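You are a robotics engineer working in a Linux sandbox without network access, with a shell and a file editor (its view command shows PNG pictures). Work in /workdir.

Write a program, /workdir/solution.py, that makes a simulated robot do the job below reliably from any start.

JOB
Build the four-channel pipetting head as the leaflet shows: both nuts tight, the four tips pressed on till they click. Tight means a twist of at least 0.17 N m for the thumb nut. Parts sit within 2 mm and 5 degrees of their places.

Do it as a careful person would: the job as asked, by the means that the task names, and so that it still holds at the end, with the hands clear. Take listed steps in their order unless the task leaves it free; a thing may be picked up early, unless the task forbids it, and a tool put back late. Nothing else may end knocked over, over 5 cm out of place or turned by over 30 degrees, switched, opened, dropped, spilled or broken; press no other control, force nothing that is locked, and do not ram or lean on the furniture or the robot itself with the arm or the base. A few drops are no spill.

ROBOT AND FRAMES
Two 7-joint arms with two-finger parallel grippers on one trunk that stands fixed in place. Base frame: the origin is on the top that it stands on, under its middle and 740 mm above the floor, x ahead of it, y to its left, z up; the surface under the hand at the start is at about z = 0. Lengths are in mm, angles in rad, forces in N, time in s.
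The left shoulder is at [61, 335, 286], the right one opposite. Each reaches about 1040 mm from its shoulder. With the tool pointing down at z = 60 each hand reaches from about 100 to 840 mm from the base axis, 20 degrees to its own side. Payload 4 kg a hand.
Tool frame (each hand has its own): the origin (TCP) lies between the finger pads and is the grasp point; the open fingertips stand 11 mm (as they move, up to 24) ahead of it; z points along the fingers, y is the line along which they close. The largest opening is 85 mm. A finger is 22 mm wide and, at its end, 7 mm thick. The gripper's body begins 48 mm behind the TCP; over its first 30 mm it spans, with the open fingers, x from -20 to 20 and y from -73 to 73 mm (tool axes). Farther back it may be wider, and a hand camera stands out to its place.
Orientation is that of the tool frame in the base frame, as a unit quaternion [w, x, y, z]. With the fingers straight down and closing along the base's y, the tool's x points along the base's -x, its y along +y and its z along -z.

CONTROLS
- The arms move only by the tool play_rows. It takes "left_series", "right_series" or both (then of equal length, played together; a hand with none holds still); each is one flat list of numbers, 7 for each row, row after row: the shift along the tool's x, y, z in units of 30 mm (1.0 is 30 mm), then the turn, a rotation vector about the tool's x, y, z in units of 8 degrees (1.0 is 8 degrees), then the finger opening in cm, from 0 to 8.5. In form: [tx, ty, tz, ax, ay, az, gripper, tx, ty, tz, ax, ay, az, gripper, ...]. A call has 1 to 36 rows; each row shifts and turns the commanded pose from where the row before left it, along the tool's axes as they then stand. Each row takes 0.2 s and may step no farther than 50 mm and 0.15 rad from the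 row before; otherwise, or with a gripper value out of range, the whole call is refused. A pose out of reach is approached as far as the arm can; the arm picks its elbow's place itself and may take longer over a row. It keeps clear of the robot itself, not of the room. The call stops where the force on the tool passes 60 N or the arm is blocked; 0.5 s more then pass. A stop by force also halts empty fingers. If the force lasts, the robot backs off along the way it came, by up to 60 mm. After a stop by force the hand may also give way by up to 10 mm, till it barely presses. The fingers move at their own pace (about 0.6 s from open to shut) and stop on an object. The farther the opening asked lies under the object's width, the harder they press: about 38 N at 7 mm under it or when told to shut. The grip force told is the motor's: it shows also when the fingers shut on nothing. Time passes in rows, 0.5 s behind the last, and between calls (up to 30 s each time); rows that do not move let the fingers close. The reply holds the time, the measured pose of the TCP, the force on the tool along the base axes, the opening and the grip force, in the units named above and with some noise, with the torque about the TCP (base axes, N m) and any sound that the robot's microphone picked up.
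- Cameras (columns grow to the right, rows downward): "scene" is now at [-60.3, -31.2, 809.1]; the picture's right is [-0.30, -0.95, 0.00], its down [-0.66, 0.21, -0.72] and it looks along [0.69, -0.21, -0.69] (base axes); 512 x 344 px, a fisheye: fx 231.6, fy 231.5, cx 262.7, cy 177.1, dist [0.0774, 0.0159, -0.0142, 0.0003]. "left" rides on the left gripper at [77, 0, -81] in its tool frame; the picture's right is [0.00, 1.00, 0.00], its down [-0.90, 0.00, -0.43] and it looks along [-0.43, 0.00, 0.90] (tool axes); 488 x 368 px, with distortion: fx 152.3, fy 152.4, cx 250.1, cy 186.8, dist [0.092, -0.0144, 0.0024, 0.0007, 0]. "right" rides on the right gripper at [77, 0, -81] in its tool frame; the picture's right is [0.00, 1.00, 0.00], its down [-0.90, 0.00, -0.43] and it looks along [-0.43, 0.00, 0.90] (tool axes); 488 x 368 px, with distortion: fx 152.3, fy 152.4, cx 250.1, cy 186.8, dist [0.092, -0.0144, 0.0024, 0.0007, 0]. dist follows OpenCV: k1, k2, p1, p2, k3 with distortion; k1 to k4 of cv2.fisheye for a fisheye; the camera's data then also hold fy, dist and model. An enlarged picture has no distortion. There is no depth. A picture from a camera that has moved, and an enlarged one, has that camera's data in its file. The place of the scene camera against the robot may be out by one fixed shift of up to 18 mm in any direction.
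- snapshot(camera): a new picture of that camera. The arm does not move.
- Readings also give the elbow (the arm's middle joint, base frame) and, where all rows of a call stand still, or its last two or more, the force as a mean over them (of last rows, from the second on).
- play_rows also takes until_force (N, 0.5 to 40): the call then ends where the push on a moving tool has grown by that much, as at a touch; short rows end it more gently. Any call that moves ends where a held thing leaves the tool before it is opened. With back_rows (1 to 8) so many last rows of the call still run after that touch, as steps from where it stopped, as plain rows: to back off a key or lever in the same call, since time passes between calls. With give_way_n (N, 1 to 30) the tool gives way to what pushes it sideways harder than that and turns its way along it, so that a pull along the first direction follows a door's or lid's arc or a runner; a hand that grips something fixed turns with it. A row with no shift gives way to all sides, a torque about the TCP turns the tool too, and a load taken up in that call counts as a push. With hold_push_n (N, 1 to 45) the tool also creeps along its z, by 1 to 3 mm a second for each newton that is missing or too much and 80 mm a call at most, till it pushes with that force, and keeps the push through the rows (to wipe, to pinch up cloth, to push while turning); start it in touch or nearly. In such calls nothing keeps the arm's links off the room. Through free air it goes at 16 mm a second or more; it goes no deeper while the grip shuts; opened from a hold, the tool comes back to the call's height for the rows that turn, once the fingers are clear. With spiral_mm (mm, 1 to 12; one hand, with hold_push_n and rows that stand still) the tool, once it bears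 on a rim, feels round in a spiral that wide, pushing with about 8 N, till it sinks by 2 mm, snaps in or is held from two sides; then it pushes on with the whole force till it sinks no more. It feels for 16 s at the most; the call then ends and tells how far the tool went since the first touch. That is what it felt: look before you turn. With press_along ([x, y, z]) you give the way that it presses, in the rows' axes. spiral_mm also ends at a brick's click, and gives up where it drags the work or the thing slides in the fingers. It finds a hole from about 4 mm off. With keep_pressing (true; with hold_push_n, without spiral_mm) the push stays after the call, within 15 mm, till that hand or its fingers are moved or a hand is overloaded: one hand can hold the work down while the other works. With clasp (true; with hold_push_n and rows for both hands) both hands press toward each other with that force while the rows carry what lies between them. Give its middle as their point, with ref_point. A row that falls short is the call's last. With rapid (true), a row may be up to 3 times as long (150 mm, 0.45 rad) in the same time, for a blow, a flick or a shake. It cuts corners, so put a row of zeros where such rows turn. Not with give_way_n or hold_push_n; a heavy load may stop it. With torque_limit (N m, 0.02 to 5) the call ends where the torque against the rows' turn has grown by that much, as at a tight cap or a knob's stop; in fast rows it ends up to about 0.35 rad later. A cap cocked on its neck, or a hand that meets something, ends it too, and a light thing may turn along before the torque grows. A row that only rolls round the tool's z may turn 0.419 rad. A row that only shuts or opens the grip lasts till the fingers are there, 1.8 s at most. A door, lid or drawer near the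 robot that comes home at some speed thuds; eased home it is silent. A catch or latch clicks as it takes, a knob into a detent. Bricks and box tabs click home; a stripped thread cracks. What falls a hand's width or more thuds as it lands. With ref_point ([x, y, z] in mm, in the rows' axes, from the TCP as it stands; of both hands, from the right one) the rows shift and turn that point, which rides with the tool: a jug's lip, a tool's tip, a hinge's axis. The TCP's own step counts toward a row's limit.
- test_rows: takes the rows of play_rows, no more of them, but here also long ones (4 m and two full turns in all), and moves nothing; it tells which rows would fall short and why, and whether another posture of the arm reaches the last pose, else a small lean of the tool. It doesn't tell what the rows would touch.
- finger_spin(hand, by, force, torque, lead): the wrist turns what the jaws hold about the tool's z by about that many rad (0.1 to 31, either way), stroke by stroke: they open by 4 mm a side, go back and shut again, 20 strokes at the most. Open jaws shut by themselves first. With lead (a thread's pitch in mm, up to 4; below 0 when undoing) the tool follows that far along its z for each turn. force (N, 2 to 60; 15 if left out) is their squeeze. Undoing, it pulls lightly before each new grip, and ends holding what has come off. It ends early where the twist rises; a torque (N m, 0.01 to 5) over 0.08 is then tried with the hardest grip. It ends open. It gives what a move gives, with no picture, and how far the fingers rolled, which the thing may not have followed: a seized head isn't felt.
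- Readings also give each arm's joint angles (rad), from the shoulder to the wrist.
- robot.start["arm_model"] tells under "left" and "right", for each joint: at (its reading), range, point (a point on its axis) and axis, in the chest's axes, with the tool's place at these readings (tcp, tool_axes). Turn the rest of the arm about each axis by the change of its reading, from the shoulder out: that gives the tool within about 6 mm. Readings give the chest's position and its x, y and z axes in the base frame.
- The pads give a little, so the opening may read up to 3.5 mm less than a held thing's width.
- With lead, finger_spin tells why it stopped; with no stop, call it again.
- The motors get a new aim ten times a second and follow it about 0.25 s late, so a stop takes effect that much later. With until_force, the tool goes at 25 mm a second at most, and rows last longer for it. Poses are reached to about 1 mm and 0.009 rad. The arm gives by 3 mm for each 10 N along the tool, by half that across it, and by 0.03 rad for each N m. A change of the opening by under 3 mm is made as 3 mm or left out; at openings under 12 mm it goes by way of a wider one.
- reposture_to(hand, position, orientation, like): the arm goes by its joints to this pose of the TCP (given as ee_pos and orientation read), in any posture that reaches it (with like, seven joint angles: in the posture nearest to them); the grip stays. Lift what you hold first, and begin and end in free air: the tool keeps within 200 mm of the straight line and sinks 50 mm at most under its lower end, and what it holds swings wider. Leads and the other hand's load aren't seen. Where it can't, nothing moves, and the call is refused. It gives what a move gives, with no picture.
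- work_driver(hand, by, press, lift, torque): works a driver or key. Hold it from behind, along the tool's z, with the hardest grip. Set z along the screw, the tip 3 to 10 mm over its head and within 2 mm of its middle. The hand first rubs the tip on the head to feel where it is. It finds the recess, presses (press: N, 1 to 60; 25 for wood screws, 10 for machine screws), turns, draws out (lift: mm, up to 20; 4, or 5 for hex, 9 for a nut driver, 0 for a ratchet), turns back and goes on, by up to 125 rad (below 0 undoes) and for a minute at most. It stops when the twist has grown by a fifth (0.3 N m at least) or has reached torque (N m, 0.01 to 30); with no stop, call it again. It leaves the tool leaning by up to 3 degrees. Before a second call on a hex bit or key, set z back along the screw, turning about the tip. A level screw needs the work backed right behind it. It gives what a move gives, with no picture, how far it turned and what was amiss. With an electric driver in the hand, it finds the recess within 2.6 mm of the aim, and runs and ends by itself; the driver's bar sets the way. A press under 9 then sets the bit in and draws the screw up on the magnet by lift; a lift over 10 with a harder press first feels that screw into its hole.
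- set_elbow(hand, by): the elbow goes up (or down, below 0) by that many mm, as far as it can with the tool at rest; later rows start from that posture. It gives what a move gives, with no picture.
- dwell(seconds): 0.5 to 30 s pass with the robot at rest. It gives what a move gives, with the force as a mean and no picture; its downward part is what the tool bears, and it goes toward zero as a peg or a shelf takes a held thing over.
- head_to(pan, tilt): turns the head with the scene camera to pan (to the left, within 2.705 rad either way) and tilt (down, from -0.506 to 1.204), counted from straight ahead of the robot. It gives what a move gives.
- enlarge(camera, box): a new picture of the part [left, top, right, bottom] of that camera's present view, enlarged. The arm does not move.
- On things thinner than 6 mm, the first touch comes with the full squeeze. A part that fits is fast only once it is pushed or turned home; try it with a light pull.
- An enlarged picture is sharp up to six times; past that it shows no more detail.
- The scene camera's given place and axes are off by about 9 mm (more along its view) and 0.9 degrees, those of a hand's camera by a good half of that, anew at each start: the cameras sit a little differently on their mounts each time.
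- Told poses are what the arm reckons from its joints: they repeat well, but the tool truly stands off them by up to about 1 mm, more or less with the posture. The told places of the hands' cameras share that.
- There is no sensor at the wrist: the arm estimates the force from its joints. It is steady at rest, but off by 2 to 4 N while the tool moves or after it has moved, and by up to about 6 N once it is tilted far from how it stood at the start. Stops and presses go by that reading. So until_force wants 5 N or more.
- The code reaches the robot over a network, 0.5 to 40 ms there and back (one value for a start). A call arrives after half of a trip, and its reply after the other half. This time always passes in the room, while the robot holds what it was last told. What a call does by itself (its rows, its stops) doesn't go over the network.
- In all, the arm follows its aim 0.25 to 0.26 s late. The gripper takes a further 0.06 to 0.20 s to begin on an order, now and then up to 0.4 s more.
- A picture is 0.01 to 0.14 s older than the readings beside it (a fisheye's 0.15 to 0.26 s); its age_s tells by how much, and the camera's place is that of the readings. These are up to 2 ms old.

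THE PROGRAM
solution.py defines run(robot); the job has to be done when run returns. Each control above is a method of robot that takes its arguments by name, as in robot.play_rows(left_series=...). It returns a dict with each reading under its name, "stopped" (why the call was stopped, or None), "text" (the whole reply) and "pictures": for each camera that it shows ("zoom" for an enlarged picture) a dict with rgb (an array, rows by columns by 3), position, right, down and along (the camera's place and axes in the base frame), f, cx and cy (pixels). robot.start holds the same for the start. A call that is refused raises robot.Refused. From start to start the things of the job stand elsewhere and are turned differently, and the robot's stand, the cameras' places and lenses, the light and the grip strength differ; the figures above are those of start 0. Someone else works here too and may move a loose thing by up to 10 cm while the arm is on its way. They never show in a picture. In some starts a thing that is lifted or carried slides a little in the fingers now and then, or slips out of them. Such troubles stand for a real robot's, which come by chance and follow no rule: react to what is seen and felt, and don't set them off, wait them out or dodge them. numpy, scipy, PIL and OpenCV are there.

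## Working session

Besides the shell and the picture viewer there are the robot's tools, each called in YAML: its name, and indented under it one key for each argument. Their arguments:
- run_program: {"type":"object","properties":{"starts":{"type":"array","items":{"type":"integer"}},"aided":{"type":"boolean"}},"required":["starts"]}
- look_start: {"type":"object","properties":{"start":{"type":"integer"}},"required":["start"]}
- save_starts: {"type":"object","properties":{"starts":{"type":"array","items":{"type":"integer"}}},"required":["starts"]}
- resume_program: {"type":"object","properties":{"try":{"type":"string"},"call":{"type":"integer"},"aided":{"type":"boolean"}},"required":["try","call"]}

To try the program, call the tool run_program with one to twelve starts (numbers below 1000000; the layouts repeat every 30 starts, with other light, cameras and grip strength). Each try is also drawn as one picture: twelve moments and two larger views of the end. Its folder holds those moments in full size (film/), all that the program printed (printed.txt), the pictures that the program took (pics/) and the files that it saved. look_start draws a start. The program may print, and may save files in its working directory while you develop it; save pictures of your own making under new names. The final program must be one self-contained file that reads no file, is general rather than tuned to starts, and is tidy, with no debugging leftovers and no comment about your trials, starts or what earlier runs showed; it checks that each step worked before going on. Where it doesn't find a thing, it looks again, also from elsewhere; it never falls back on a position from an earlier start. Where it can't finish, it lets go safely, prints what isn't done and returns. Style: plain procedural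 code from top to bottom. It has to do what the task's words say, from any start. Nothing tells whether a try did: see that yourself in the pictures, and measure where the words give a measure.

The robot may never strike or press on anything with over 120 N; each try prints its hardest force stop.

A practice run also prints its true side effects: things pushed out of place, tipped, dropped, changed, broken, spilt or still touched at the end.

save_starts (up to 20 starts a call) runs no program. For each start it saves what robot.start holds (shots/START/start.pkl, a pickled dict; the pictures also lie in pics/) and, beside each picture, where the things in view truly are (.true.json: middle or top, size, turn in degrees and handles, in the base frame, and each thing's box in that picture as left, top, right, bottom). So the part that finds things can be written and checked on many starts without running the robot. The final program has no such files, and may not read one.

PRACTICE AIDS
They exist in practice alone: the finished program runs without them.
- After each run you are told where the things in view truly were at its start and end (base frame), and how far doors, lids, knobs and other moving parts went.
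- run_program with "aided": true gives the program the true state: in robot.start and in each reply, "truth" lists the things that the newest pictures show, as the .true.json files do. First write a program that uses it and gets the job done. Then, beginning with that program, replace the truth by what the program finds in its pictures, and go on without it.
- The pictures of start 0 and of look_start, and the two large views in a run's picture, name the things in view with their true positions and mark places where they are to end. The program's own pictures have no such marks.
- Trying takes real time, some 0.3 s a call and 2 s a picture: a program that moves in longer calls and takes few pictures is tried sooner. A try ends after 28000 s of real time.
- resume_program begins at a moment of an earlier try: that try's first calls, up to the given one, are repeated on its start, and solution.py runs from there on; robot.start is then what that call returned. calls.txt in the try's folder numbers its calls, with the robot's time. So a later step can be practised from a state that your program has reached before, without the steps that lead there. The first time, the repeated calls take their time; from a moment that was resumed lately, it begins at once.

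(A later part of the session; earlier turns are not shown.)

```bash
cd /workdir && cat src/d_survey.py src/e_plan.py
```

```text
# ---------------------------------------------------------------- finding the things

def find_flat(job, view, kind, centre, reach, height=0.0, free=SLIDE_AND_TURN):
    """The best match of a flat thing, turned any way, as (score, pose)."""
    poses = [frame((centre[0], centre[1], height), (0, 0, yaw)) for yaw in np.arange(0, np.pi, 0.07)]
    rough = search(job, [view], kind, poses, reach, 20, pitch=7.0)
    near = [search(job, [view], kind, [pose @ spin(yaw) for yaw in (-0.03, 0, 0.03)], 9, pitch=1.5)[0] for _, pose in rough]
    return best_of(fit(job, [view], kind, pose, free) for _, pose in best_first(near)[:4])


def hide_known(job, view, things):
    for thing in things + [link for hand in HANDS if hand != view.camera for link in arm_links(job, hand)]:
        hide(job, view, thing)


def find_surroundings(job, view):
    """Notes the leaflet behind the head and the walls round the table."""
    base = things_of(job, "base")[0].pose
    hide_known(job, view, job.things)
    poses = [base @ frame((0, 220, 4), (0, 0, yaw)) @ frame(turn=(np.pi / 3, 0, 0)) for yaw in np.arange(-0.3, 0.31, 0.03)]
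    score, pose = best_of(fit(job, [view], "leaflet", pose, SLIDE_AND_TURN, (9, 6, 4, 2))
                          for _, pose in search(job, [view], "leaflet", poses, 220, 4, pitch=6.0))
    if score < 0.2:
        raise Trouble("the leaflet is not to be seen")
    hide(job, view, add_thing(job, "leaflet", pose))
    for turn in (0, np.pi / 2, -np.pi / 2):
        poses = [base @ spin(turn + yaw) @ frame((0, 560, 0)) for yaw in np.arange(-0.12, 0.121, 0.01)]
        pose = search(job, [view], "wall", poses, 200, axes=[poses[12][:3, 1]], pitch=4.0)[0][1]
        face = apply(pose, body_points("wall"))
        if sample(job, view, "wall", 3.0, face).sum() > 0.5 * sample(job, view, "open", 3.0, face).sum() + 1:
            hide(job, view, add_thing(job, "wall", pose))


def attitudes(kind, middle):
    """The ways in which a round part may rest, all with their middle at one point."""
    squat = height_of(kind) < 20
    turns = [(0, 0)] + [(np.pi, 0)] * (kind == "nut")
    turns += [(np.pi / 2, yaw) for yaw in np.arange(0, np.pi if kind == "ring" else 2 * np.pi, np.pi / (6 if squat else 14))]
    turns += [(tilt, yaw) for tilt in (0.5, 1.0) * squat for yaw in np.arange(0, 2 * np.pi, np.pi / 4)]
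    return [frame(middle, (0, 0, yaw)) @ frame(turn=(0, tilt, 0)) @ frame(-height_of(kind) / 2 * UP) for tilt, yaw in turns]


def support_under(job, point):
    """The height of the highest flat support at a point."""
    return max(top for thing in job.things if thing.kind in SUPPORTS for x, y, length, width, _, _, top in thing.solids
               if np.all(np.abs(apply(inverse(thing.pose), point)[:2] - [x, y]) < [length, width]))


def resting(job, view, kind, pose, floor=None):
    """The pose moved along the line of sight till the part rests on what is under it."""
    middle = middle_of(kind, pose)
    lowest = lowest_point(kind, pose)
    pixel = project(job, view, middle)
    if floor is None:
        floor = support_under(job, point_seen(job, view, pixel, middle[2] - lowest + 4))
    return shifted(pose, point_seen(job, view, pixel, middle[2] - lowest + floor) - middle)


def corners_in(job, view):
    """The pixels at which edges of several directions meet: those of small things, rather than of long sides."""
    blur = 3.0 / pixel_size(job, view, point_seen(job, view, np.array(view.hidden.shape[::-1]) / 2, 0))
    edges = picture_map(job, view, "edges", 1.0)
    mixed = cv2.GaussianBlur(size_of(edges), (0, 0), blur) - size_of(cv2.GaussianBlur(edges, (0, 0), blur))
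    peaks = (mixed == cv2.dilate(mixed, np.ones((int(8 * blur),) * 2, np.uint8))) & (mixed > np.median(mixed) + 0.07)
    return np.argwhere(peaks)[np.argsort(-mixed[peaks])[:120], ::-1]


def round_candidates(job, view, kind, pixels):
    """Likely poses of a round part around the pixels, as (score, pose)."""
    found, reach = [], 8 + height_of(kind) / 2.5
    for pixel in pixels:
        middle = point_seen(job, view, pixel, 10)
        if sample(job, view, kind, 3.0, middle + 5 * np.array(list(product((-1, 0, 1), (-1, 0, 1), (0,))))).max() > 0.5:
            poses = [resting(job, view, kind, pose, 0) for pose in attitudes(kind, middle)]
            rough = search(job, [view], kind, poses[1:], reach, 2)
            fits = [fit(job, [view], kind, resting(job, view, kind, pose), SLIDE_AND_TURN if tilt_of(pose) > 0.1 else SLIDE)
                    for _, pose in rough + search(job, [view], kind, poses[:1], reach)]
            found.append(best_of((score - 0.04 * (tilt_of(pose) > 0.1), pose) for score, pose in fits))
    return found


def missing(job):
    counts = {"rack": 2, **{kind: len(places) for kind, places in PLACES.items()}}
    return [kind for kind, count in counts.items() if len(things_of(job, kind)) < count]


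def is_free(job, kind, pose):
    """Whether a thing could be there: over the table and not within something else."""
    over_table = np.all(np.abs(apply(inverse(things_of(job, "base")[0].pose), pose[:3, 3])[:2]) < TABLE_REACH)
    others = [thing for thing in job.things if thing.kind != "rack" or kind not in IN_RACK]
    return over_table and gaps(others, pose[None], part_balls(kind, np.eye(4)) * [1, 1, 1, 0]).min() > -2.5


def take_best(job, view, candidates, least):
    """Notes the best of the (score, kind, pose), as far as things are missing and nothing else explains them."""
    for score, kind, pose in best_first(candidates):
        if kind in missing(job) and min(score, scores(job, [view], kind, pose)[0]) > least and is_free(job, kind, pose):
            hide(job, view, add_thing(job, kind, pose, view.camera))


def find_missing(job, view):
    """Looks in a picture for all the things that are not accounted for."""
    hide_known(job, view, job.things)
    centre = point_seen(job, view, np.array(view.hidden.shape[::-1]) / 2, 0)
    reach = 520 if view.camera == "scene" else 130
    for kind in [kind for kind in PLATE_HOLES if kind in missing(job)]:
        score, pose = find_flat(job, view, kind, centre, reach, ON_STAND)
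        take_best(job, view, [(score, kind, pose)], 0.4)
    plates = things_of(job, "guide") + things_of(job, "clamp")
    if len(plates) == 2 and not things_of(job, "stand") and size_of(plates[0].pose[:3, 3] - plates[1].pose[:3, 3]) < 70:
        add_thing(job, "stand", shifted(plates[0].pose, (plates[1].pose - plates[0].pose)[:3, 3] / 2 - ON_STAND * UP), view.camera)
    base = things_of(job, "base")[0].pose
    for around in apply(base, [(-280, 0, 0), (280, 0, 0)]) if view.camera == "scene" else [centre]:
        if "rack" in missing(job):
            score, pose = find_flat(job, view, "rack", around, min(reach, 240))
            take_best(job, view, [(score, "rack", pose)], 0.42)
    stored = [(kind, rack.pose @ frame((x, y, foot))) for kind, foot in IN_RACK.items() if kind in missing(job)
              for rack in things_of(job, "rack") for x, y in RACK_PLACES]
    take_best(job, view, [(score, kind, pose) for kind, place in stored
                          for score, pose in search(job, [view], kind, [place], 2.5)], 0.3)
    for kinds in (("ring", "nut", "tip"), ("cylinder", "piston")):
        pixels = corners_in(job, view)
        take_best(job, view, [(score, kind, pose) for kind in kinds if kind in missing(job)
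                              for score, pose in round_candidates(job, view, kind, pixels)], 0.45)


# ---------------------------------------------------------------- choosing grips and places
# A hold is a part's pose in the tool frame. A goal is (cost, pose of the part).

def hold_at(kind, lean, pad, height):
    """The hold in which the part's axis, leaning between the pads, meets a point (x, z) of them at this height."""
    return frame((pad[0], 0, pad[1]), (0, lean, 0)) @ frame(turn=(np.pi, 0, 0)) @ frame(-height * UP)


def lean_of(hold):
    return np.arctan2(-hold[0, 2], -hold[2, 2])


@lru_cache(None)
def holds(kind):
    """The ways to hold a part, as (cost, hold), the plainest and firmest first."""
    width, low, high, heights = GRIP[kind]
    leans = sorted({sign * lean for sign in (-1, 1) for lean in (0, 0.25, 0.5, 0.8, 1.05, 1.3, 1.57, 2.1, 2.35)})
    found = []
    for lean, height, aside, depth in product(leans, heights, (0, -4, 4, -7, 7), (2, 3.2, 5, 8, 12)):
        hold = hold_at(kind, lean, (aside, fingertip(width) - depth), height)
        line = apply(hold, np.outer(np.linspace(low, high, 60), UP))
        contact = (high - low) * np.mean((np.abs(line[:, 0]) < 11) & (line[:, 2] > -13) & (line[:, 2] < fingertip(width)))
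        if contact > 4.5:
            found.append((1.6 * abs(lean) + 0.08 * abs(aside) + 3 * max(0, 1 - contact / min(high - low, 22)), hold))
    return sorted(found, key=lambda entry: entry[0])


def hardship(hand, poses, opening, things, moves=((0, 0),)):
    """The cost of each tool pose, together with the poses so many mm (back, up) from it; endless where one is barred."""
    costs = np.where(tilt_of(poses) > np.pi - 1.1, 0.0, np.inf)
    for back, up in moves:
        moved = shifted(poses, up * UP - back * poses[:, :3, 2])
        strains = strain(hand, moved)
        costs += np.where(strains < 0.97, 2 * strains ** 2 / len(moves), np.inf)
        left = np.isfinite(costs)
        if left.any():
            gap = gaps(things, moved[left], gripper_balls(opening))
            costs[left] += np.where(gap.min(axis=0) > 0.7, np.exp(-gap / 4).sum(axis=0) * (0.3 if back or up else 1), np.inf)
    return costs


def tool_poses(job, hand, kind, hold, goals, things):
    """The tool poses at which a part in this hold is at one of the goals, as (cost, pose), the easiest first."""
    grips = np.array([spin(angle) @ inverse(hold) for angle in np.arange(0, 6.28, np.pi / (16 if kind in PROFILE else 1))])
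    poses = np.concatenate([pose @ grips for _, pose in goals])
    costs = np.repeat([cost for cost, _ in goals], len(grips)) + hardship(
        hand, poses, GRIP[kind][0] + SPARE, things, ((0, 0), (20, 0), (HOVER, 0), (0, 20), (0, 50), (HOVER, 50)))
    poses, costs = poses[np.isfinite(costs)], costs[np.isfinite(costs)]
    if len(poses):
        sight = np.column_stack([np.linspace((9, 0, -2), (60, 0, -50 - HOVER), 9), np.full(9, 3)])
        costs += 0.6 * (gaps(things, poses, sight).min(axis=0) < 0)
        costs += 0.1 * size_of(poses[:, :3, 0] - job.aim[hand][:3, 0])
    return [(costs[index], poses[index]) for index in np.argsort(costs)]


def seat_of(base, kind, place):
    return base @ frame((place, 0, SEAT[kind]))


def free_spots(job, things):
    """A few places on the bare table that have room around them and are easy to reach."""
    base = things_of(job, "base")[0].pose
    spots = apply(base, [(x, y, 0) for x in range(-450, 451, 25) for y in range(-250, 251, 25)])
    room = room_at([thing for thing in things if thing.kind != "table"], spots + 12 * UP, 120.0)
    spots, room = spots[room > 40], room[room > 40]
    costs = [min(strain(hand, tool_pose(hand, spot + 30 * UP, 0)) for hand in HANDS) for spot in spots]
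    costs += size_of(spots - base[:3, 3]) / 300 + np.maximum(0, 200 - spots[:, 0]) / 100 - room / 70
    chosen = []
    while len(chosen) < 5 and np.isfinite(costs).any():
        chosen.append(spots[costs.argmin()])
        costs[size_of(spots - chosen[-1]) < 100] = np.inf
    return chosen


def standing_goals(kind, spots):
    """Poses in which a part stands on the table, or for a squat one just over it."""
    if kind == "ring":
        ways = [np.eye(4), frame(height_of(kind) * UP, (np.pi, 0, 0))]
    else:
        ways = [spin(yaw) for yaw in ((0,) if kind in PROFILE else (0, 1, 2))]
    return [(drop / 2, shifted(way, spot + drop * UP)) for spot in spots for way in ways
            for drop in ((0, 2.5, 5, 8) if height_of(kind) < 20 else (0,))]


def lying_goals(job, kind, spots, things):
    """Poses in which a part lies on the table so that a leaning hand can take it, to stand it up."""
    goals = []
    for spot, yaw in product(spots, np.arange(8) * np.pi / 4):
        pose = frame(spot + (SOLIDS[kind][0][4] + 1) * UP, (0, 0, yaw)) @ frame(turn=(0, np.pi / 2, 0))
        pose = pose @ frame(-height_of(kind) / 2 * UP)
        hold = hold_at(kind, -0.8, (7, fingertip(GRIP[kind][0]) - 2), GRIP[kind][3][0])
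        costs = [cost for hand in HANDS for cost, _ in tool_poses(job, hand, kind, hold, [(0, pose)], things)]
        goals += [(2 * min(costs), pose)] if costs else []
    return sorted(goals, key=lambda goal: goal[0])[:12]


def plans_for(job, thing, goals, most_lean):
    """Ways to take a thing up that let the hand put it at one of the goals, the cheapest first."""
    things, plans = [other for other in job.things if other is not thing], []
    for effort, hold in holds(thing.kind):
        if plans and effort + 1.2 > min(plan.cost for plan in plans):
            break
        for hand in HANDS if goals and abs(lean_of(hold)) < most_lean else ():
            grasps = tool_poses(job, hand, thing.kind, hold, [(0, thing.pose)], things)
            grasps = [(cost, pose) for cost, pose in grasps
                      if not any(np.abs(pose - barred)[:3, :3].max() < 0.25 for barred in thing.barred[hand])]
            for put_cost, _ in tool_poses(job, hand, thing.kind, hold, goals, things)[:1] if grasps else ():
                cost = effort + grasps[0][0] + 0.5 * put_cost - 0.4 * (thing.seen_by == hand)
                plans.append(SimpleNamespace(cost=cost, hand=hand, grasp=grasps[0][1], goals=goals))
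    return sorted(plans, key=lambda plan: plan.cost)


def best_plan(job, thing, seat):
    """Straight to its seat, if one is given and that can be done; else to stand it on a free spot, or to lay it there."""
    kind, things = thing.kind, [other for other in job.things if other is not thing]
    plans = plans_for(job, thing, [(0, seat)], MOST_LEAN) if seat is not None and tilt_of(thing.pose) < 0.1 else []
    direct = bool(plans)
    if not direct:
        spots = free_spots(job, things)
        plans = plans_for(job, thing, standing_goals(kind, spots), np.pi if kind == "ring" else 1.1)
        if not plans and kind in PROFILE and tilt_of(thing.pose) > 0.5:
            plans = plans_for(job, thing, lying_goals(job, kind, spots, things), np.pi)
    return SimpleNamespace(**vars(plans[0]), thing=thing, direct=direct) if plans else None


def go_to_easiest(job, choices, rest=3):
    """Takes a hand to the cheapest of the (cost, hand, pose) that it can get to, and tells which hand."""
    for cost, hand, pose in sorted(choices, key=lambda choice: choice[0])[:8]:
        if np.isfinite(cost) and can_follow(job, hand, [pose]):
            travel(job, hand, pose, rest)
            return hand
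    raise Trouble("no hand can get there")


def look_from_above(job, point, width, hands=HANDS):
    """A picture of a place from whichever hand has the easiest clear view of it."""
    ways = [-UP] + [(slant * np.cos(yaw), slant * np.sin(yaw), -1) for slant in (0.3, 0.7) for yaw in np.arange(8) * np.pi / 4]
    choices = []
    for hand in hands:
        eye = job.mount[hand][:3, 3]
        poses = np.array([tool_pose(hand, point, roll, way) @ frame(-eye - 300 * UP)
                          for way in ways for roll in (-1.4, -0.7, 0, 0.7, 1.4)])
        sight = np.column_stack([eye + np.outer(np.linspace(0, 200, 11), UP), np.linspace(5, 45, 11)])
        costs = hardship(hand, poses, job.opening[hand], job.things) + 2 * (np.pi - tilt_of(poses)) ** 2
        costs += 2 * (gaps(job.things, poses, sight).min(axis=0) < 0) + size_of(poses[:, :3, 3] - job.aim[hand][:3, 3]) / 700
        choices += [(cost, hand, pose) for cost, pose in zip(costs, poses)]
    return look_at(job, go_to_easiest(job, choices), point, width)
```

```bash
cd /workdir && cat src/f_handle.py src/g_run.py
```

```text
# ---------------------------------------------------------------- handling the parts

def span_of(kind):
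    """The width of a picture that shows a part and a little around it."""
    return 250 if kind in PLATE_HOLES else 55 + height_of(kind)


def locate(job, views, thing):
    """The pose of a thing as two near pictures show it, as (score, pose)."""
    kind, near = thing.kind, views[-1]
    if kind in PLATE_HOLES:
        poses, reach = [thing.pose @ spin(yaw) for yaw in np.arange(-0.09, 0.1, 0.03)], 14
    else:
        poses, reach = [resting(job, near, kind, pose) for pose in attitudes(kind, middle_of(kind, thing.pose))], 12
    found = []
    for _, pose in search(job, [near], kind, [thing.pose], reach)[:1] + search(job, [near], kind, poses, reach, 4):
        pose = fit(job, [near], kind, pose, SLIDE_AND_TURN, (8, 4))[1]
        ray = unit(middle_of(kind, pose) - camera_pose(job, near)[:3, 3])
        pose = search(job, views[:1], kind, [pose], 14, axes=[ray])[0][1]
        found.append(fit(job, views, kind, pose, ANY_WAY, (8, 5, 3, 2, 2)))
    score, pose = best_of(found)
    if kind == "ring" and pose[2, 2] < 0:
        pose = pose @ frame(height_of(kind) * UP, (np.pi, 0, 0))
    if tilt_of(pose) < 0.3:
        level = frame(middle_of(kind, pose) - height_of(kind) / 2 * UP, (0, 0, heading(thing.pose[:2, 0])))
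        level = level if kind in PROFILE else frame(level[:3, 3], (0, 0, heading(pose[:2, 0])))
        free = SLIDE_AND_RISE if kind in PROFILE else SLIDE_AND_RISE + twists(turns=[0.1 * UP])
        level_score, level = fit(job, views, kind, level, free)
        if level_score > score - 0.04:
            floor = support_under(job, level[:3, 3])
            return level_score, shifted(level, (floor - level[2, 3]) * UP * (abs(floor - level[2, 3]) < 2))
    return score, pose


def examine(job, thing, hand, hover):
    """Looks at a thing from aside and from the hovering pose and notes where it is. Tells whether it was there."""
    middle, others = middle_of(thing.kind, thing.pose), [other for other in job.things if other is not thing]
    asides = np.array([hover @ frame(shift) for shift in product((-35, 0, 35), (-55, 0, 55), (-70, -35))])
    eyes = (asides @ job.mount[hand])[:, :3, 3]
    parallax = size_of(unit(eyes - middle) - unit((hover @ job.mount[hand])[:3, 3] - middle))
    costs = hardship(hand, asides, job.opening[hand], job.things) + 8 * np.abs(parallax - 0.36) - asides[:, 2, 3] / 100
    costs += [room_at(others, np.linspace(middle, eye, 25)[2:]).min() < 7 for eye in eyes]
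    go_to_easiest(job, [(cost, hand, pose) for cost, pose in zip(costs, asides)])
    views = [look_at(job, hand, middle, span_of(thing.kind) + 20)]
    travel(job, hand, hover)
    views.append(look_at(job, hand, middle, span_of(thing.kind)))
    score, pose = locate(job, views, thing)
    if score < 0.33:
        return False
    error = (middle_of(thing.kind, pose) - middle) * [1, 1, 0]
    if thing.seen_by == "scene" and size_of(error) < 9 and abs(tilt_of(pose) - tilt_of(thing.pose)) < 0.2:
        for other in others:
            if other.seen_by == "scene" and size_of(other.pose[:3, 3] - middle) < 130:
                other.pose = shifted(other.pose, error)
    thing.pose, thing.seen_by = pose, hand
    return True


def settled(kind, hold):
    """The hold once the pads have drawn the part into their middle plane."""
    height = np.clip(apply(inverse(hold), 12 * UP)[2], *GRIP[kind][1:3])
    return hold_at(kind, lean_of(hold), apply(hold, height * UP)[::2], height)


def is_gripping(job, hand, kind):
    return -4 < job.reading[hand + "_opening"] - GRIP[kind][0] < 2.5


def see_held(job, view, hold, reach, leans=(0,)):
    """The hold near the given one that a picture shows, as (score, hold)."""
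    kind, tool = job.held.kind, measured(job, job.held.hand)
    x, y, z = tool[:3, :3].T
    across = unit(np.cross(y, middle_of(kind, tool @ hold) - camera_pose(job, view)[:3, 3]))
    poses = [tool @ frame(14 * UP, (0, lean, 0)) @ frame(-14 * UP) @ hold for lean in leans]
    score, pose = best_of(fit(job, [view], kind, pose, twists([x, y, 3 * z], [0.1 * y]))
                          for _, pose in search(job, [view], kind, poses, reach, 3, axes=[across, y]))
    return score, inverse(tool) @ pose


def picture_of_held(job):
    held = job.held
    return look_at(job, held.hand, middle_of(held.kind, measured(job, held.hand) @ held.hold), span_of(held.kind))


def check_hold(job):
    """Checks that the part is still in the fingers, and follows it if it has slid. Tells whether it has."""
    held = job.held
    if not is_gripping(job, held.hand, held.kind):
        raise Trouble(f"the {NAME[held.kind]} has slipped out")
    view = picture_of_held(job)
    score, seen = see_held(job, view, held.seen, 1.0)
    if score < 0.8 * held.score:
        score, seen = best_of([(score + 0.03, seen), see_held(job, view, held.seen, 10, np.arange(-0.6, 0.61, 0.05))])
    marks = [(x, 0, z) for x in (-SOLIDS[held.kind][0][2], SOLIDS[held.kind][0][2]) for z in (0, height_of(held.kind))]
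    before, now = (project(job, view, apply(measured(job, held.hand) @ hold, marks)) for hold in (held.seen, seen))
    slid = size_of(now - before).max() * pixel_size(job, view, measured(job, held.hand)[:3, 3]) > 0.5
    if slid and score > 0.5 * held.score:
        held.hold, held.seen = settled(held.kind, seen @ inverse(held.seen) @ held.hold), seen
    return slid


def withdraw(job, hand, kind):
    """Opens the fingers and draws them back."""
    set_fingers(job, hand, GRIP[kind][0] + SPARE)
    job.held = None
    move(job, hand, swing(hand, job.aim[hand], job.aim[hand] @ frame(-HOVER * UP), 14.0), 3)


def grasp(job, thing, hand, pose):
    """Grips a thing at this pose of the tool and lifts it."""
    kind = thing.kind
    travel(job, hand, pose @ frame(-HOVER * UP), 0)
    arrived = feel_toward(job, hand, pose, 9, 4.0) < 3
    if arrived:
        set_fingers(job, hand, GRIP[kind][0] - 7)
    lose(job, thing)
    if not arrived or not is_gripping(job, hand, kind):
        withdraw(job, hand, kind)
        raise Trouble(f"the fingers did not get round the {NAME[kind]}")
    job.held = SimpleNamespace(kind=kind, hand=hand, hold=settled(kind, inverse(measured(job, hand)) @ thing.pose))
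    job.held.score, job.held.seen = see_held(job, picture_of_held(job), job.held.hold, 2.5)
    move(job, hand, swing(hand, job.aim[hand], shifted(job.aim[hand], 25 * UP), 8.0))


def pick_up(job, things, seat):
    """Takes up the handiest of the things and gives the plan that it was gripped for; None if none can be gripped."""
    looked = None
    for _ in range(14):
        plans = []
        for thing in sorted(things, key=lambda thing: (thing is not looked, tilt_of(thing.pose) > 0.1)):
            plans += filter(None, [best_plan(job, thing, seat)])
            if plans and (plans[-1].cost < 3.5 or thing is looked):
                break
        if not plans:
            return None
        plan = min(plans, key=lambda plan: plan.cost)
        thing, hand, hover = plan.thing, plan.hand, plan.grasp @ frame(-HOVER * UP)
        job.opening[hand] = GRIP[thing.kind][0] + SPARE
        if not can_follow(job, hand, [hover, plan.grasp]):
            thing.barred[hand].append(plan.grasp)
        elif looked is thing and thing.seen_by == hand and size_of(hover[:3, 3] - job.aim[hand][:3, 3]) < 40:
            grasp(job, thing, hand, plan.grasp)
            return plan
        elif examine(job, thing, hand, hover):
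            looked = thing
        else:
            lose(job, thing)
            raise Trouble(f"the {NAME[thing.kind]} is not where it was")
    return None


def carry_over(job, goals, height):
    """Carries the held part to this height over the easiest of the goals, and gives the pose it is to have there."""
    held = job.held
    for _ in range(3):
        choices = tool_poses(job, held.hand, held.kind, held.hold, goals, job.things)[:24:3]
        pose = next((pose for _, pose in choices if can_follow(job, held.hand, [shifted(pose, height * UP), pose])), None)
        if pose is None:
            break
        goal = pose @ held.hold
        travel(job, held.hand, shifted(pose, height * UP))
        if not check_hold(job) or abs(lean_of(held.hold) - lean_of(inverse(pose) @ goal)) < 0.1:
            return goal
    raise Trouble(f"the {NAME[held.kind]} cannot be put there as it is held")


def set_down(job, goals):
    """Puts the held part down at one of the goals on the table."""
    held = job.held
    goal = carry_over(job, goals, 25)
    move(job, held.hand, steps(job.aim[held.hand], shifted(goal, 12 * UP) @ inverse(held.hold), 6.0))
    feel_toward(job, held.hand, shifted(goal, -0.7 * UP) @ inverse(held.hold), 8, 2.0)
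    pose = measured(job, held.hand) @ held.hold
    add_thing(job, held.kind, shifted(pose, -lowest_point(held.kind, pose) * UP), held.hand)
    withdraw(job, held.hand, held.kind)


def foot_height(job):
    return (measured(job, job.held.hand) @ job.held.hold)[2, 3]


def slide_in(job, goal):
    """Lowers the held part into its place; where it is stopped, it tries a little to each side in turn."""
    held = job.held
    hand, kind = held.hand, held.kind
    above = (MOUTH[kind] - SEAT[kind] + 4) * UP
    step = 1.1 if kind == "piston" else 1.6
    for radius, angle in [(0, 0), (0, 0)] + [(ring * step, turn * np.pi / 3 + ring / 2) for ring in (1, 2) for turn in range(6)]:
        pose = shifted(goal, radius * np.array([np.cos(angle), np.sin(angle), 0])) @ inverse(held.hold)
        move(job, hand, steps(job.aim[hand], shifted(pose, above), 5.0), 1)
        feel_toward(job, hand, shifted(pose, (FIRST_TOUCH.get(kind, 0) - 2.5) * UP), 9)
        if not is_gripping(job, hand, kind):
            raise Trouble(f"the {NAME[kind]} has slipped out")
        if foot_height(job) < SEAT[kind] + FIRST_TOUCH.get(kind, 0) + 2.5:
            return
        move(job, hand, steps(job.aim[hand], shifted(job.aim[hand], (MOUTH[kind] + 6 - foot_height(job)) * UP), 5.0), 3)
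        check_hold(job)
    raise Trouble(f"the {NAME[kind]} does not go in")


def press_till_click(job):
    hand = job.held.hand
    for force in (22, 32, 40):
        if "snap" not in job.reading["text"]:
            feel_toward(job, hand, shifted(job.aim[hand], -14 * UP), force, 1.5)
    if "snap" not in job.reading["text"] and not 0 < SEAT["tip"] + 1.2 - foot_height(job) < 3:
        raise Trouble("the tip does not click")


def is_seated(job, hand, kind, seat):
    """Whether the hand's camera shows a part at its seat."""
    view = look_at(job, hand, middle_of(kind, seat), span_of(kind))
    pose = search(job, [view], kind, [seat], 1.5)[0][1]
    return fit(job, [view], kind, pose, twists(0.5 * np.eye(3)))[0] > 0.2


def mount(job, place):
    """Puts the held part in its place, lets go of it and checks that it stays."""
    hand, kind = job.held.hand, job.held.kind
    seat = seat_of(job.base[hand], kind, place)
    slide_in(job, carry_over(job, [(0, seat)], MOUTH[kind] - SEAT[kind] + 12))
    if kind == "tip":
        press_till_click(job)
    seat = shifted(seat, FIRST_TOUCH["nut"] * UP * (kind == "nut"))
    thing = add_thing(job, kind, seat)
    withdraw(job, hand, kind)
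    if not is_seated(job, hand, kind, seat):
        travel(job, hand, shifted(job.aim[hand], 50 * UP) @ spin(-np.copysign(1.2, roll_of(hand, job.aim[hand]))))
        if not is_seated(job, hand, kind, seat):
            lose(job, thing)
            raise Trouble(f"the {NAME[kind]} is not in its place")


def tighten(job, nut):
    """Runs a nut down its stud, stroke by stroke, till the twist has risen, and checks that it has come down."""
    width = GRIP["nut"][0]
    place = STUDS[int(apply(inverse(things_of(job, "base")[0].pose), nut.pose[:3, 3])[0] > 0)]
    starts = {hand: tool_pose(hand, apply(job.base[hand], (place, 0, nut.pose[2, 3] + 28)), -1.6) for hand in HANDS}
    job.opening = dict.fromkeys(HANDS, width + SPARE)
    hand = go_to_easiest(job, [(float(strain(hand, pose)) + size_of(pose[:3, 3] - job.aim[hand][:3, 3]) / 900, hand,
                                shifted(pose, 30 * UP)) for hand, pose in starts.items()], 0)
    start, turned = starts[hand], 0.0
    feel_toward(job, hand, start, 9)
    while turned < 60:
        job.reading = job.robot.finger_spin(hand=hand, by=3.2, force=15, torque=NUT_TORQUE, lead=THREAD_PITCH)
        job.aim[hand] = measured(job, hand)
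        turned += 3.2
        if "rose to the torque" in job.reading["text"]:
            break
        start[2, 3] = max(job.aim[hand][2, 3], SEAT["nut"] + 28)
        move(job, hand, swing(hand, job.aim[hand], start, turn=0.3))
    tight = "rose to the torque" in job.reading["text"]
    withdraw(job, hand, "nut")
    nut.pose = seat_of(job.base[hand], "nut", place)
    if not tight or not is_seated(job, hand, "nut", nut.pose):
        raise Trouble("the thumb nut does not come tight")


# ---------------------------------------------------------------- the job

def begin(robot):
    job = SimpleNamespace(robot=robot, reading=robot.start, things=[], held=None, lost_at=None, base={}, table_colour={},
                          opening=dict.fromkeys(HANDS, 30.0), lens=dict(robot.start["pictures"]),
                          correction={camera: np.eye(4) for camera in (*HANDS, "scene")})
    job.aim = {hand: measured(job, hand) for hand in HANDS}
    job.mount = {hand: inverse(job.aim[hand]) @ told_pose(job.lens[hand]) for hand in HANDS}
    add_thing(job, "table", np.eye(4))
    add_thing(job, "robot", np.eye(4))
    return job


def calibrate(job, hand):
    """Fits the place of a hand's camera, and that of the head's foot, to pictures taken from four sides."""
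    base = things_of(job, "base")[0].pose
    views = []
    for roll, height in ((-2.0, 250), (-0.7, 210), (0.7, 250), (2.0, 210)):
        travel(job, hand, tool_pose(hand, (*base[:2, 3], height), roll))
        views.append(look_at(job, hand, base[:3, 3], 310))
    note_table_colour(job, views)
    poses = [frame((*base[:2, 3], 0), (0, 0, heading(base[:2, 0]) + yaw)) for yaw in (-0.04, -0.02, 0, 0.02, 0.04)]
    pose = search(job, views, "base", poses, 56)[0][1]
    score, job.base[hand] = fit(job, views, "base", pose, SLIDE_AND_TURN, (16, 12, 8, 5, 3, 2, 2), calibrate=True)
    if score < 0.45:
        raise Trouble(f"the {hand} camera does not show the head's foot")


def find_the_head(job):
    """Finds the head's foot and what stands round the table, and brings all three cameras to agree on it."""
    for hand in HANDS:
        unwind(job, hand)
    job.reading = job.robot.head_to(pan=0.0, tilt=1.1)
    job.lens["scene"] = job.robot.snapshot(camera="scene")["pictures"]["scene"]
    view = overview(job)
    note_table_colour(job, [view])
    score, pose = find_flat(job, view, "base", (350, 0), 380, 0, SLIDE_AND_TURN + twists([15 * UP]))
    if score < 0.45:
        raise Trouble("the head's foot is not to be seen")
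    job.correction["scene"] = inverse(view.told) @ shifted(view.told, -pose[2, 3] * UP)
    base = add_thing(job, "base", shifted(pose, -pose[2, 3] * UP) @ spin(np.pi * (pose[:3, 1] @ pose[:3, 3] < 0)))
    find_surroundings(job, view)
    for hand in HANDS:
        calibrate(job, hand)
    error = blend(*job.base.values(), 0.5) @ inverse(base.pose)
    job.correction["scene"] = inverse(view.told) @ error @ camera_pose(job, view)
    for thing in job.things[2:]:
        thing.pose = error @ thing.pose


def update(job, view):
    """Strikes off the loose things that a picture should show and does not, and looks in it for all that are missing."""
    hide_known(job, view, [thing for thing in job.things if not thing.seen_by])
    for thing in [thing for thing in job.things if thing.seen_by and thing.kind != "stand"]:
        shown = sample(job, view, "open", 1.0, apply(thing.pose, rim_of(thing.solids[0], 1.2))).mean() > 0.95
        if shown and search(job, [view], thing.kind, [thing.pose], 9)[0][0] < 0.25:
            lose(job, thing)
    find_missing(job, view)


def survey(job):
    """Looks for what is missing: where it was last, then with the scene camera, then everywhere with the hands."""
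    base = things_of(job, "base")[0].pose
    centre = base[:3, 3] if job.lost_at is None else job.lost_at * [1, 1, 0]
    if job.lost_at is not None:
        with suppress(Trouble):
            update(job, look_from_above(job, centre, 330))
    if missing(job):
        view = overview(job)
        update(job, view)
        points = list(apply(base, [(x, y, 0) for x in range(-440, 441, 220) for y in (-280, -90, 100, 290)]))
        around = 70 * np.array(list(product((-1, 0, 1), (-1, 0, 1), (0,))))
        points.sort(key=lambda point: size_of(point - centre) + 500 * sample(job, view, "open", 3.0, point + around).mean())
        for point in points:
            if missing(job):
                with suppress(Trouble):
                    update(job, look_from_above(job, point, 330))
    job.lost_at = None


def free_the_hands(job):
    """After trouble: puts down what a hand still holds, or notes where it was lost."""
    held = job.held
    if held:
        play(job, held.hand, [], 5)
        job.lost_at = measured(job, held.hand)[:3, 3]
        if is_gripping(job, held.hand, held.kind):
            set_down(job, standing_goals(held.kind, free_spots(job, job.things)))
        else:
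            job.held = None


def make_room(job, thing):
    """Sets aside the part that stands nearest to one that cannot be gripped."""
    others = [other for other in job.things if other.seen_by and other.kind in PLACES and other is not thing]
    middle = middle_of(thing.kind, thing.pose)
    for other in sorted(others, key=lambda other: size_of(other.pose[:3, 3] - middle))[:3]:
        plan = size_of(other.pose[:3, 3] - middle) < 120 and pick_up(job, [other], None)
        if plan:
            set_down(job, plan.goals)
            return
    raise Trouble(f"the {NAME[thing.kind]} cannot be gripped")


def fit_part(job, kind, place):
    """Sees a part into its place, trying again after whatever goes wrong."""
    seat = seat_of(things_of(job, "base")[0].pose, kind, place)
    for _ in range(12):
        try:
            free_the_hands(job)
            if missing(job) and (job.lost_at is not None or not loose(job, kind)):
                survey(job)
            if not loose(job, kind):
                break
            plan = pick_up(job, loose(job, kind), seat)
            if plan is None and loose(job, kind)[0].seen_by == "scene":
                lose(job, loose(job, kind)[0])
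            elif plan is None:
                make_room(job, loose(job, kind)[0])
            elif plan.direct:
                mount(job, place)
                return
            else:
                set_down(job, plan.goals)
        except Trouble as trouble:
            print(f"Trying again: {trouble}.")
    raise Trouble(f"a {NAME[kind]} could not be {'fitted' if loose(job, kind) else 'found'}")


def run(robot):
    job = begin(robot)
    steps_left = [(kind, place) for kind, places in PLACES.items() for place in places]
    try:
        find_the_head(job)
        survey(job)
        while steps_left:
            kind, place = steps_left[0]
            fit_part(job, kind, place)
            if kind == "nut":
                tighten(job, job.things[-1])
            steps_left.pop(0)
        for hand in HANDS:
            park(job, hand)
        print("The pipetting head is built.")
    except (Trouble, robot.Refused) as trouble:
        print(f"Stopped: {trouble}. Not done:", ", ".join(NAME[kind] for kind, _ in steps_left) or "clearing the hands")
```

```bash
cd /workdir && cat dev/z_log.py dev/off.py dev/e1.py dev/e2.py dev/ed.py dev/b.sh dev/mont.py; ls runs; ls runs/017_start47
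```

```text
# ======== dev instrumentation
import os, time, pickle
os.makedirs('dbg', exist_ok=True)
np.set_printoptions(precision=2, suppress=True, linewidth=250)
_D = SimpleNamespace(n=0, truth=[], job=None, t0=time.time(), calls=0, f=open('log.txt', 'w'))
_NM = {'piston': 'piston', 'ring': 'seal ring', 'cylinder': 'cylinder', 'guide': 'guide plate', 'clamp': 'clamp plate', 'tip': 'pipette tip', 'nut': 'thumb nut'}
def _log(*a):
    print('%6.1f c%d' % (_D.job.reading.get('clock', 0) if _D.job else 0, _D.calls), *a, file=_D.f, flush=True)
_print = print
def print(*a, **k):
    _print(*a, **k)
    if 'file' not in k: _log('PRINT', *a)
def _show(job, views, items, tag, scale=1.0):
    ims = []
    for view in views:
        im = (255 * (view.rgb / 255.) ** .7).astype('u1')
        if tag.startswith('upd'): im[view.hidden > 0] //= np.array([1, 1, 2], 'u1')
        for kind, pose in items:
            if kind in ('table', 'robot', 'stand'): continue
            if apply(inverse(camera_pose(job, view)), pose[:3, 3])[2] < 30: continue
            for u, v in project(job, view, placed_outline(job, view, kind, pose, 6)[0]):
                if 0 <= u < im.shape[1] - 2 and 0 <= v < im.shape[0] - 2: im[int(v):int(v) + 2, int(u):int(u) + 2] = (255, 0, 255)
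        ims.append(im)
    _D.n += 1
    name = 'dbg/%03d_%s.jpg' % (_D.n, tag)
    cv2.imwrite(name, np.hstack(ims)[..., ::-1], [1, 88])
    return name[4:]
def _true(kind, pose):
    m = middle_of(kind, pose)
    c = [(size_of(m - t['centre']), t) for t in _D.truth if t['name'] == _NM.get(kind)]
    if not c: return ''
    t = min(c, key=lambda e: e[0])[1]
    return f"TRUE d={m - t['centre']} tilt {t.get('tilt')}"
def _dump(job, tag, **k):
    if not DUMP: return
    for v in k.get('views', []): v.maps = {}; v.masked = {}
    light = [(v, v.light) for v in k.get('views', [])]
    for v, _ in light: v.light = None
    pickle.dump(dict(job={a: b for a, b in vars(job).items() if a not in ('robot', 'lens', 'reading')}, reading={a: b for a, b in job.reading.items() if a not in ('pictures', 'truth')}, truth=_D.truth, **k), open('dbg/%03d_%s.pkl' % (_D.n + 1, tag), 'wb'))
    for v, l in light: v.light = l
DUMP = True
class _Robot:
    def __init__(s, r): s._r = r; s.start = r.start; s.Refused = r.Refused
    def __getattr__(s, name):
        def call(**k):
            _D.calls += 1
            try: out = getattr(s._r, name)(**k)
            except s.Refused as e:
                _log('REFUSED', name, str(e)[:200]); raise
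            if out.get('truth'): _D.truth = out['truth']
            text = out.get('text', '')
            heard = [l for l in text.split('\n') if 'heard' in l]
            if out.get('stopped') or heard: _log('   ', name, 'stopped:', out.get('stopped'), *heard)
            if name == 'test_rows' and 'short' in text: _log('    test_rows', text[:260].replace('\n', ' '))
            if name in ('finger_spin', 'set_elbow', 'reposture_to'):
                h = k['hand']; _log('   ', name, h, text.split('\n')[0][:200], out.get(h + '_joint angles'), out.get(h + '_ee_pos'), out.get(h + '_torque'))
            return out
        return call
def _wrap(name):
    def deco(f):
        old = globals()[name]
        globals()[name] = lambda *a, **k: f(old, *a, **k)
    return deco
@_wrap('begin')
def _(old, robot):
    _D.job = old(_Robot(robot)); return _D.job
@_wrap('fit')
def _(old, job, views, kind, pose, free, *a, **k):
    out = old(job, views, kind, pose, free, *a, **k); _D.last = (views, kind, out)
    if k.get('calibrate'):
        c = job.correction[views[0].camera]
        _log('calib', views[0].camera, '%.2f' % out[0], out[1][:3, 3], '%.4f' % heading(out[1][:2, 0]), c[:3, 3], turn_of(c) * 1000, _show(job, views, [(kind, out[1])], 'calib'))
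    return out
@_wrap('update')
def _(old, job, view):
    before = list(job.things); _dump(job, 'upd', views=[view]); old(job, view)
    _log('update', view.camera, 'gone', [(t.kind, t.pose[:3, 3]) for t in before if not any(t is u for u in job.things)], 'missing', missing(job), _show(job, [view], [(t.kind, t.pose) for t in job.things], 'upd'))
    new = [t for t in job.things if not any(t is u for u in before)]
    if len(new) < 8:
        for t in new: _log('    new', t.kind, t.pose[:3, 3], 'tilt %.2f' % tilt_of(t.pose), _true(t.kind, t.pose))
@_wrap('locate')
def _(old, job, views, thing):
    _dump(job, 'loc', views=views, thing=thing); s, p = old(job, views, thing)
    _log('locate', thing.kind, views[0].camera, '%.2f' % s, p[:3, 3], 'tilt %.2f' % tilt_of(p), 'moved', middle_of(thing.kind, p) - middle_of(thing.kind, thing.pose), _true(thing.kind, p), _show(job, views, [(thing.kind, p)], 'loc'))
    return s, p
@_wrap('see_held')
def _(old, job, view, hold, reach, *a):
    _dump(job, 'held', views=[view], hold=hold); s, h = old(job, view, hold, reach, *a); k = job.held.kind; tool = measured(job, job.held.hand)
    _log('  held', reach, '%.2f' % s, 'd', h[:3, 3] - hold[:3, 3], 'dlean %.3f' % (lean_of(h) - lean_of(hold)), 'open', job.reading[job.held.hand + '_opening'], _true(k, tool @ job.held.hold), _show(job, [view], [(k, tool @ h)], 'held'))
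    return s, h
@_wrap('check_hold')
def _(old, job):
    b = job.held.hold; r = old(job)
    if r: _log('  SLID', job.held.hold[:3, 3] - b[:3, 3], '%.3f' % (lean_of(job.held.hold) - lean_of(b)))
    return r
@_wrap('grasp')
def _(old, job, thing, hand, pose):
    h = inverse(pose) @ thing.pose
    _log('grasp', thing.kind, hand, 'hold', h[:3, 3], 'lean %.2f tilt %.2f roll %.2f strain %.2f' % (lean_of(h), np.pi - tilt_of(pose), roll_of(hand, pose), strain(hand, pose)))
    return old(job, thing, hand, pose)
@_wrap('feel_toward')
def _(old, job, hand, goal, force, *a):
    r = old(job, hand, goal, force, *a); m = measured(job, hand)
    _log('  feel', force, 'off', m[:3, 3] - goal[:3, 3], 'F', job.reading[hand + '_ft_force'], 'foot %.1f' % foot_height(job) if job.held else '')
    return r
@_wrap('is_seated')
def _(old, job, hand, kind, seat):
    r = old(job, hand, kind, seat); views, _, (s, p) = _D.last
    _log('seated' if r else 'NOTSEATED', kind, '%.2f' % s, p[:3, 3] - seat[:3, 3], _true(kind, seat), _show(job, views, [(kind, p)], 'seat'), 'real %.0f' % (time.time() - _D.t0))
    return r
@_wrap('set_down')
def _(old, job, goals):
    old(job, goals); t = job.things[-1]; _log('set_down', t.kind, t.pose[:3, 3], '%.2f' % tilt_of(t.pose))
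@_wrap('best_plan')
def _(old, job, thing, seat):
    t = time.time(); p = old(job, thing, seat)
    if p is None or not p.direct or time.time() - t > 3: _log('  plan', thing.kind, thing.pose[:3, 3], p and (p.hand, round(p.cost, 1), p.direct), '%.0fs' % (time.time() - t))
    return p
# offline harness
import glob,pickle,sys,time,os
for f in sorted(glob.glob('/workdir/src/*.py')): exec(compile(open(f).read(),f,'exec'))
np.set_printoptions(precision=2,suppress=True,linewidth=200)
def overlay(job,view,items,scale=1.0,gamma=.7):
    im=cv2.resize((255*(view.rgb/255.)**gamma).astype('u1'),None,fx=scale,fy=scale,interpolation=cv2.INTER_CUBIC)
    for kind,pose in items:
        if kind in ('table','robot','stand'): continue
        P=placed_outline(job,view,kind,pose,4)[0]
        for u,v in (project(job,view,P)+.5)*scale-.5:
            if 0<=u<im.shape[1]-1 and 0<=v<im.shape[0]-1: im[int(v):int(v)+2,int(u):int(u)+2]=(255,0,255)
    return im
def load(n):
    L=pickle.load(open(glob.glob(f'/workdir/runs/01[56]_start{n}/survey.pkl')[0],'rb'))
    job=SimpleNamespace(reading=L['reading'],things=[],correction={c:np.eye(4) for c in ('scene','left','right')},table_colour={},aim={},opening={h:40 for h in HANDS},held=None)
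    view=stitch([make_view(t['rgb'],'scene',told_pose(t),t['f'],(t['cx'],t['cy'])) for t in L['tiles']])
    note_table_colour(job,[view])
    add_thing(job,'table',np.eye(4));add_thing(job,'robot',np.eye(4))
    return L,job,view
def undump(path):
    D=pickle.load(open(glob.glob(path)[0],'rb')); job=SimpleNamespace(**D['job'],reading=D['reading'])
    for v in D.get('views',[]): v.light=make_view(v.rgb,v.camera,v.told,v.f,v.centre).light
    return job,D
exec(open('/workdir/dev/off.py').read())
NM={'piston':'piston','seal ring':'ring','cylinder':'cylinder','guide plate':'guide','clamp plate':'clamp','pipette tip':'tip','thumb nut':'nut'}
_tb=take_best
LOG=[]
def take_best(job,view,c,least):
    n=len(job.things);_tb(job,view,c,least)
    got=[t.pose for t in job.things[n:]]
    for kind in sorted({k for _,k,_ in c}):
        a=[round(s,2) for s,k,p in c if k==kind and any(p is g for g in got)]
        r=[round(s,2) for s,k,p in c if k==kind and not any(size_of(middle_of(k,p)-middle_of(t.kind,t.pose))<40 for t in job.things if t.kind in PLACES)]
        LOG.append(f'{kind} {sorted(a)[::-1]}/{max(r,default=0)}')
for n in sys.argv[1:]:
    t0=time.time();L,job,view=load(n);LOG.clear()
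    s,base=find_flat(job,view,'base',(330,0),330,0,SLIDE_AND_TURN+twists([(0,0,15)]))
    t1=time.time()
    job.correction['scene']=frame(view.told[:3,:3].T@[0,0,-base[2,3]]);base[2,3]=0
    base=base@spin(np.pi*(base[:3,1]@base[:3,3]<0));add_thing(job,'base',base);find_surroundings(job,view);t2=time.time()
    find_missing(job,view)
    print(n,'base %.2f'%s,'walls',[tuple(apply(inverse(base),w.pose[:3,3])[:2].round().tolist()) for w in things_of(job,'wall')],'t %.0f %.0f %.0f'%(t1-t0,t2-t1,time.time()-t2),'MISSING',missing(job),*[l for l in LOG if l[:3] in ('cyl','rac')])
    im=overlay(job,view,[(t.kind,t.pose) for t in job.things]);im[view.hidden>0]//=np.array([1,1,2],'u1')
    cv2.imwrite(f'/workdir/pics/sv_{n}.jpg',im[...,::-1])
    T={tuple(t['centre']):t for t in L['start']['truth']+(L.get('truth') or []) if t['name'] in NM}
    A=np.array([t['centre'] for t in T.values() if t['name']=='piston']);B=np.array([middle_of('piston',t.pose) for t in things_of(job,'piston')])
    off=A.mean(0)-B.mean(0) if len(A)==len(B) else np.zeros(3)
    for t in T.values():
        d=[(size_of((middle_of(x.kind,x.pose)+off-t['centre'])),x) for x in things_of(job,NM[t['name']])]
        e,x=min(d,key=lambda v:v[0],default=(999,None))
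        if e>22 or abs(np.sin(tilt_of(x.pose))-np.sin(np.radians(t['tilt'])))>.3: print('    BAD',t['name'],t['centre'],t['tilt'],round(e),x and round(tilt_of(x.pose),2))
    pickle.dump((job.things,job.reading),open(f'/workdir/pics/world_{n}.pkl','wb'))
# offline planner check on surveyed worlds
exec(open('/workdir/dev/off.py').read())
for n in sys.argv[1:]:
    things,reading=pickle.load(open(f'/workdir/pics/world_{n}.pkl','rb'))
    for t in things: t.barred={h:[] for h in HANDS}; t.solids=SOLIDS[t.kind]
    job=SimpleNamespace(things=things,reading=reading,held=None,aim={h:parking_pose(h) for h in HANDS},opening={h:30. for h in HANDS})
    base=things_of(job,'base')[0].pose; out=[];T=time.time()
    for kind,places in PLACES.items():
        for place in places:
            t0=time.time();seat=seat_of(base,kind,place);plans=[]
            for thing in [t for t in things_of(job,kind) if t.seen_by]:
                p=best_plan(job,thing,seat)
                if p: plans.append((p,thing))
                if p and p.cost<3.5: break
            if plans:
                p,t=min(plans,key=lambda e:e[0].cost); h=inverse(p.grasp)@t.pose
                s=f'{kind[:3]}:{p.hand[0]}{p.cost:.1f}'
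                if abs(lean_of(h))>.3 or p.cost>3.5 or not p.direct: s+=f'[{"D" if p.direct else "lay" if 1<tilt_of(p.goals[0][1])<2 else "stand"} lean{lean_of(h):.2f} tilt{np.pi-tilt_of(p.grasp):.2f} at{t.pose[:3,3].round()}]'
                if time.time()-t0>4: s+=f'({time.time()-t0:.0f}s)'
                lose(job,t)
            else: s=f'{kind}:NONE{[t.pose[:3,3].round() for t in things_of(job,kind) if t.seen_by]}({time.time()-t0:.0f}s)'
            out.append(s);add_thing(job,kind,seat)
    print(n,'%.0fs'%(time.time()-T),*out,flush=True)
def sub(f,a,b,c=1):
    s=open(f).read(); assert a in s,(f,a); open(f,'w').write(s.replace(a,b,c))
def between(f,start,end,new):
    s=open(f).read(); i=s.index(start); j=s.index(end,i) if end else len(s); open(f,'w').write(s[:i]+new+s[j:])
A,B,C,D,E_,F,G=['/workdir/src/'+n for n in('a_head.py','b_motion.py','c_vision.py','d_survey.py','e_plan.py','f_handle.py','g_run.py')]
#!/bin/bash
cat "$@" > /workdir/solution.py
import sys
from PIL import Image, ImageDraw
def mont(files,out,cols=3,scale=1.0):
    ims=[Image.open(f).convert('RGB') for f in files]
    ims=[i.resize((int(i.width*scale),int(i.height*scale)),Image.LANCZOS) for i in ims]
    w=max(i.width for i in ims);h=max(i.height for i in ims)
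    rows=(len(ims)+cols-1)//cols
    M=Image.new('RGB',(w*cols,h*rows))
    for k,i in enumerate(ims):
        d=ImageDraw.Draw(i); d.text((3,3),files[k].split('/')[-1],fill=(255,255,0))
        M.paste(i,((k%cols)*w,(k//cols)*h))
    M.save(out)
if __name__=='__main__':
    mont(sys.argv[4:],sys.argv[1],int(sys.argv[2]),float(sys.argv[3]))
002_start0
003_start0
004_start0
005_start0
006_start0
007_start0
008_start0
009_start0
010_start0
011_start0
012_start0
013_start0
014_start0
015_start0
015_start1
015_start2
015_start3
015_start4
015_start5
015_start6
015_start7
015_start8
015_start9
016_start40
016_start41
016_start42
016_start43
016_start44
016_start45
016_start46
016_start47
016_start48
016_start49
017_start0
017_start47
017_start7
calls.txt
dbg
film
film.png
log.txt
pics
printed.txt
solution.py
```

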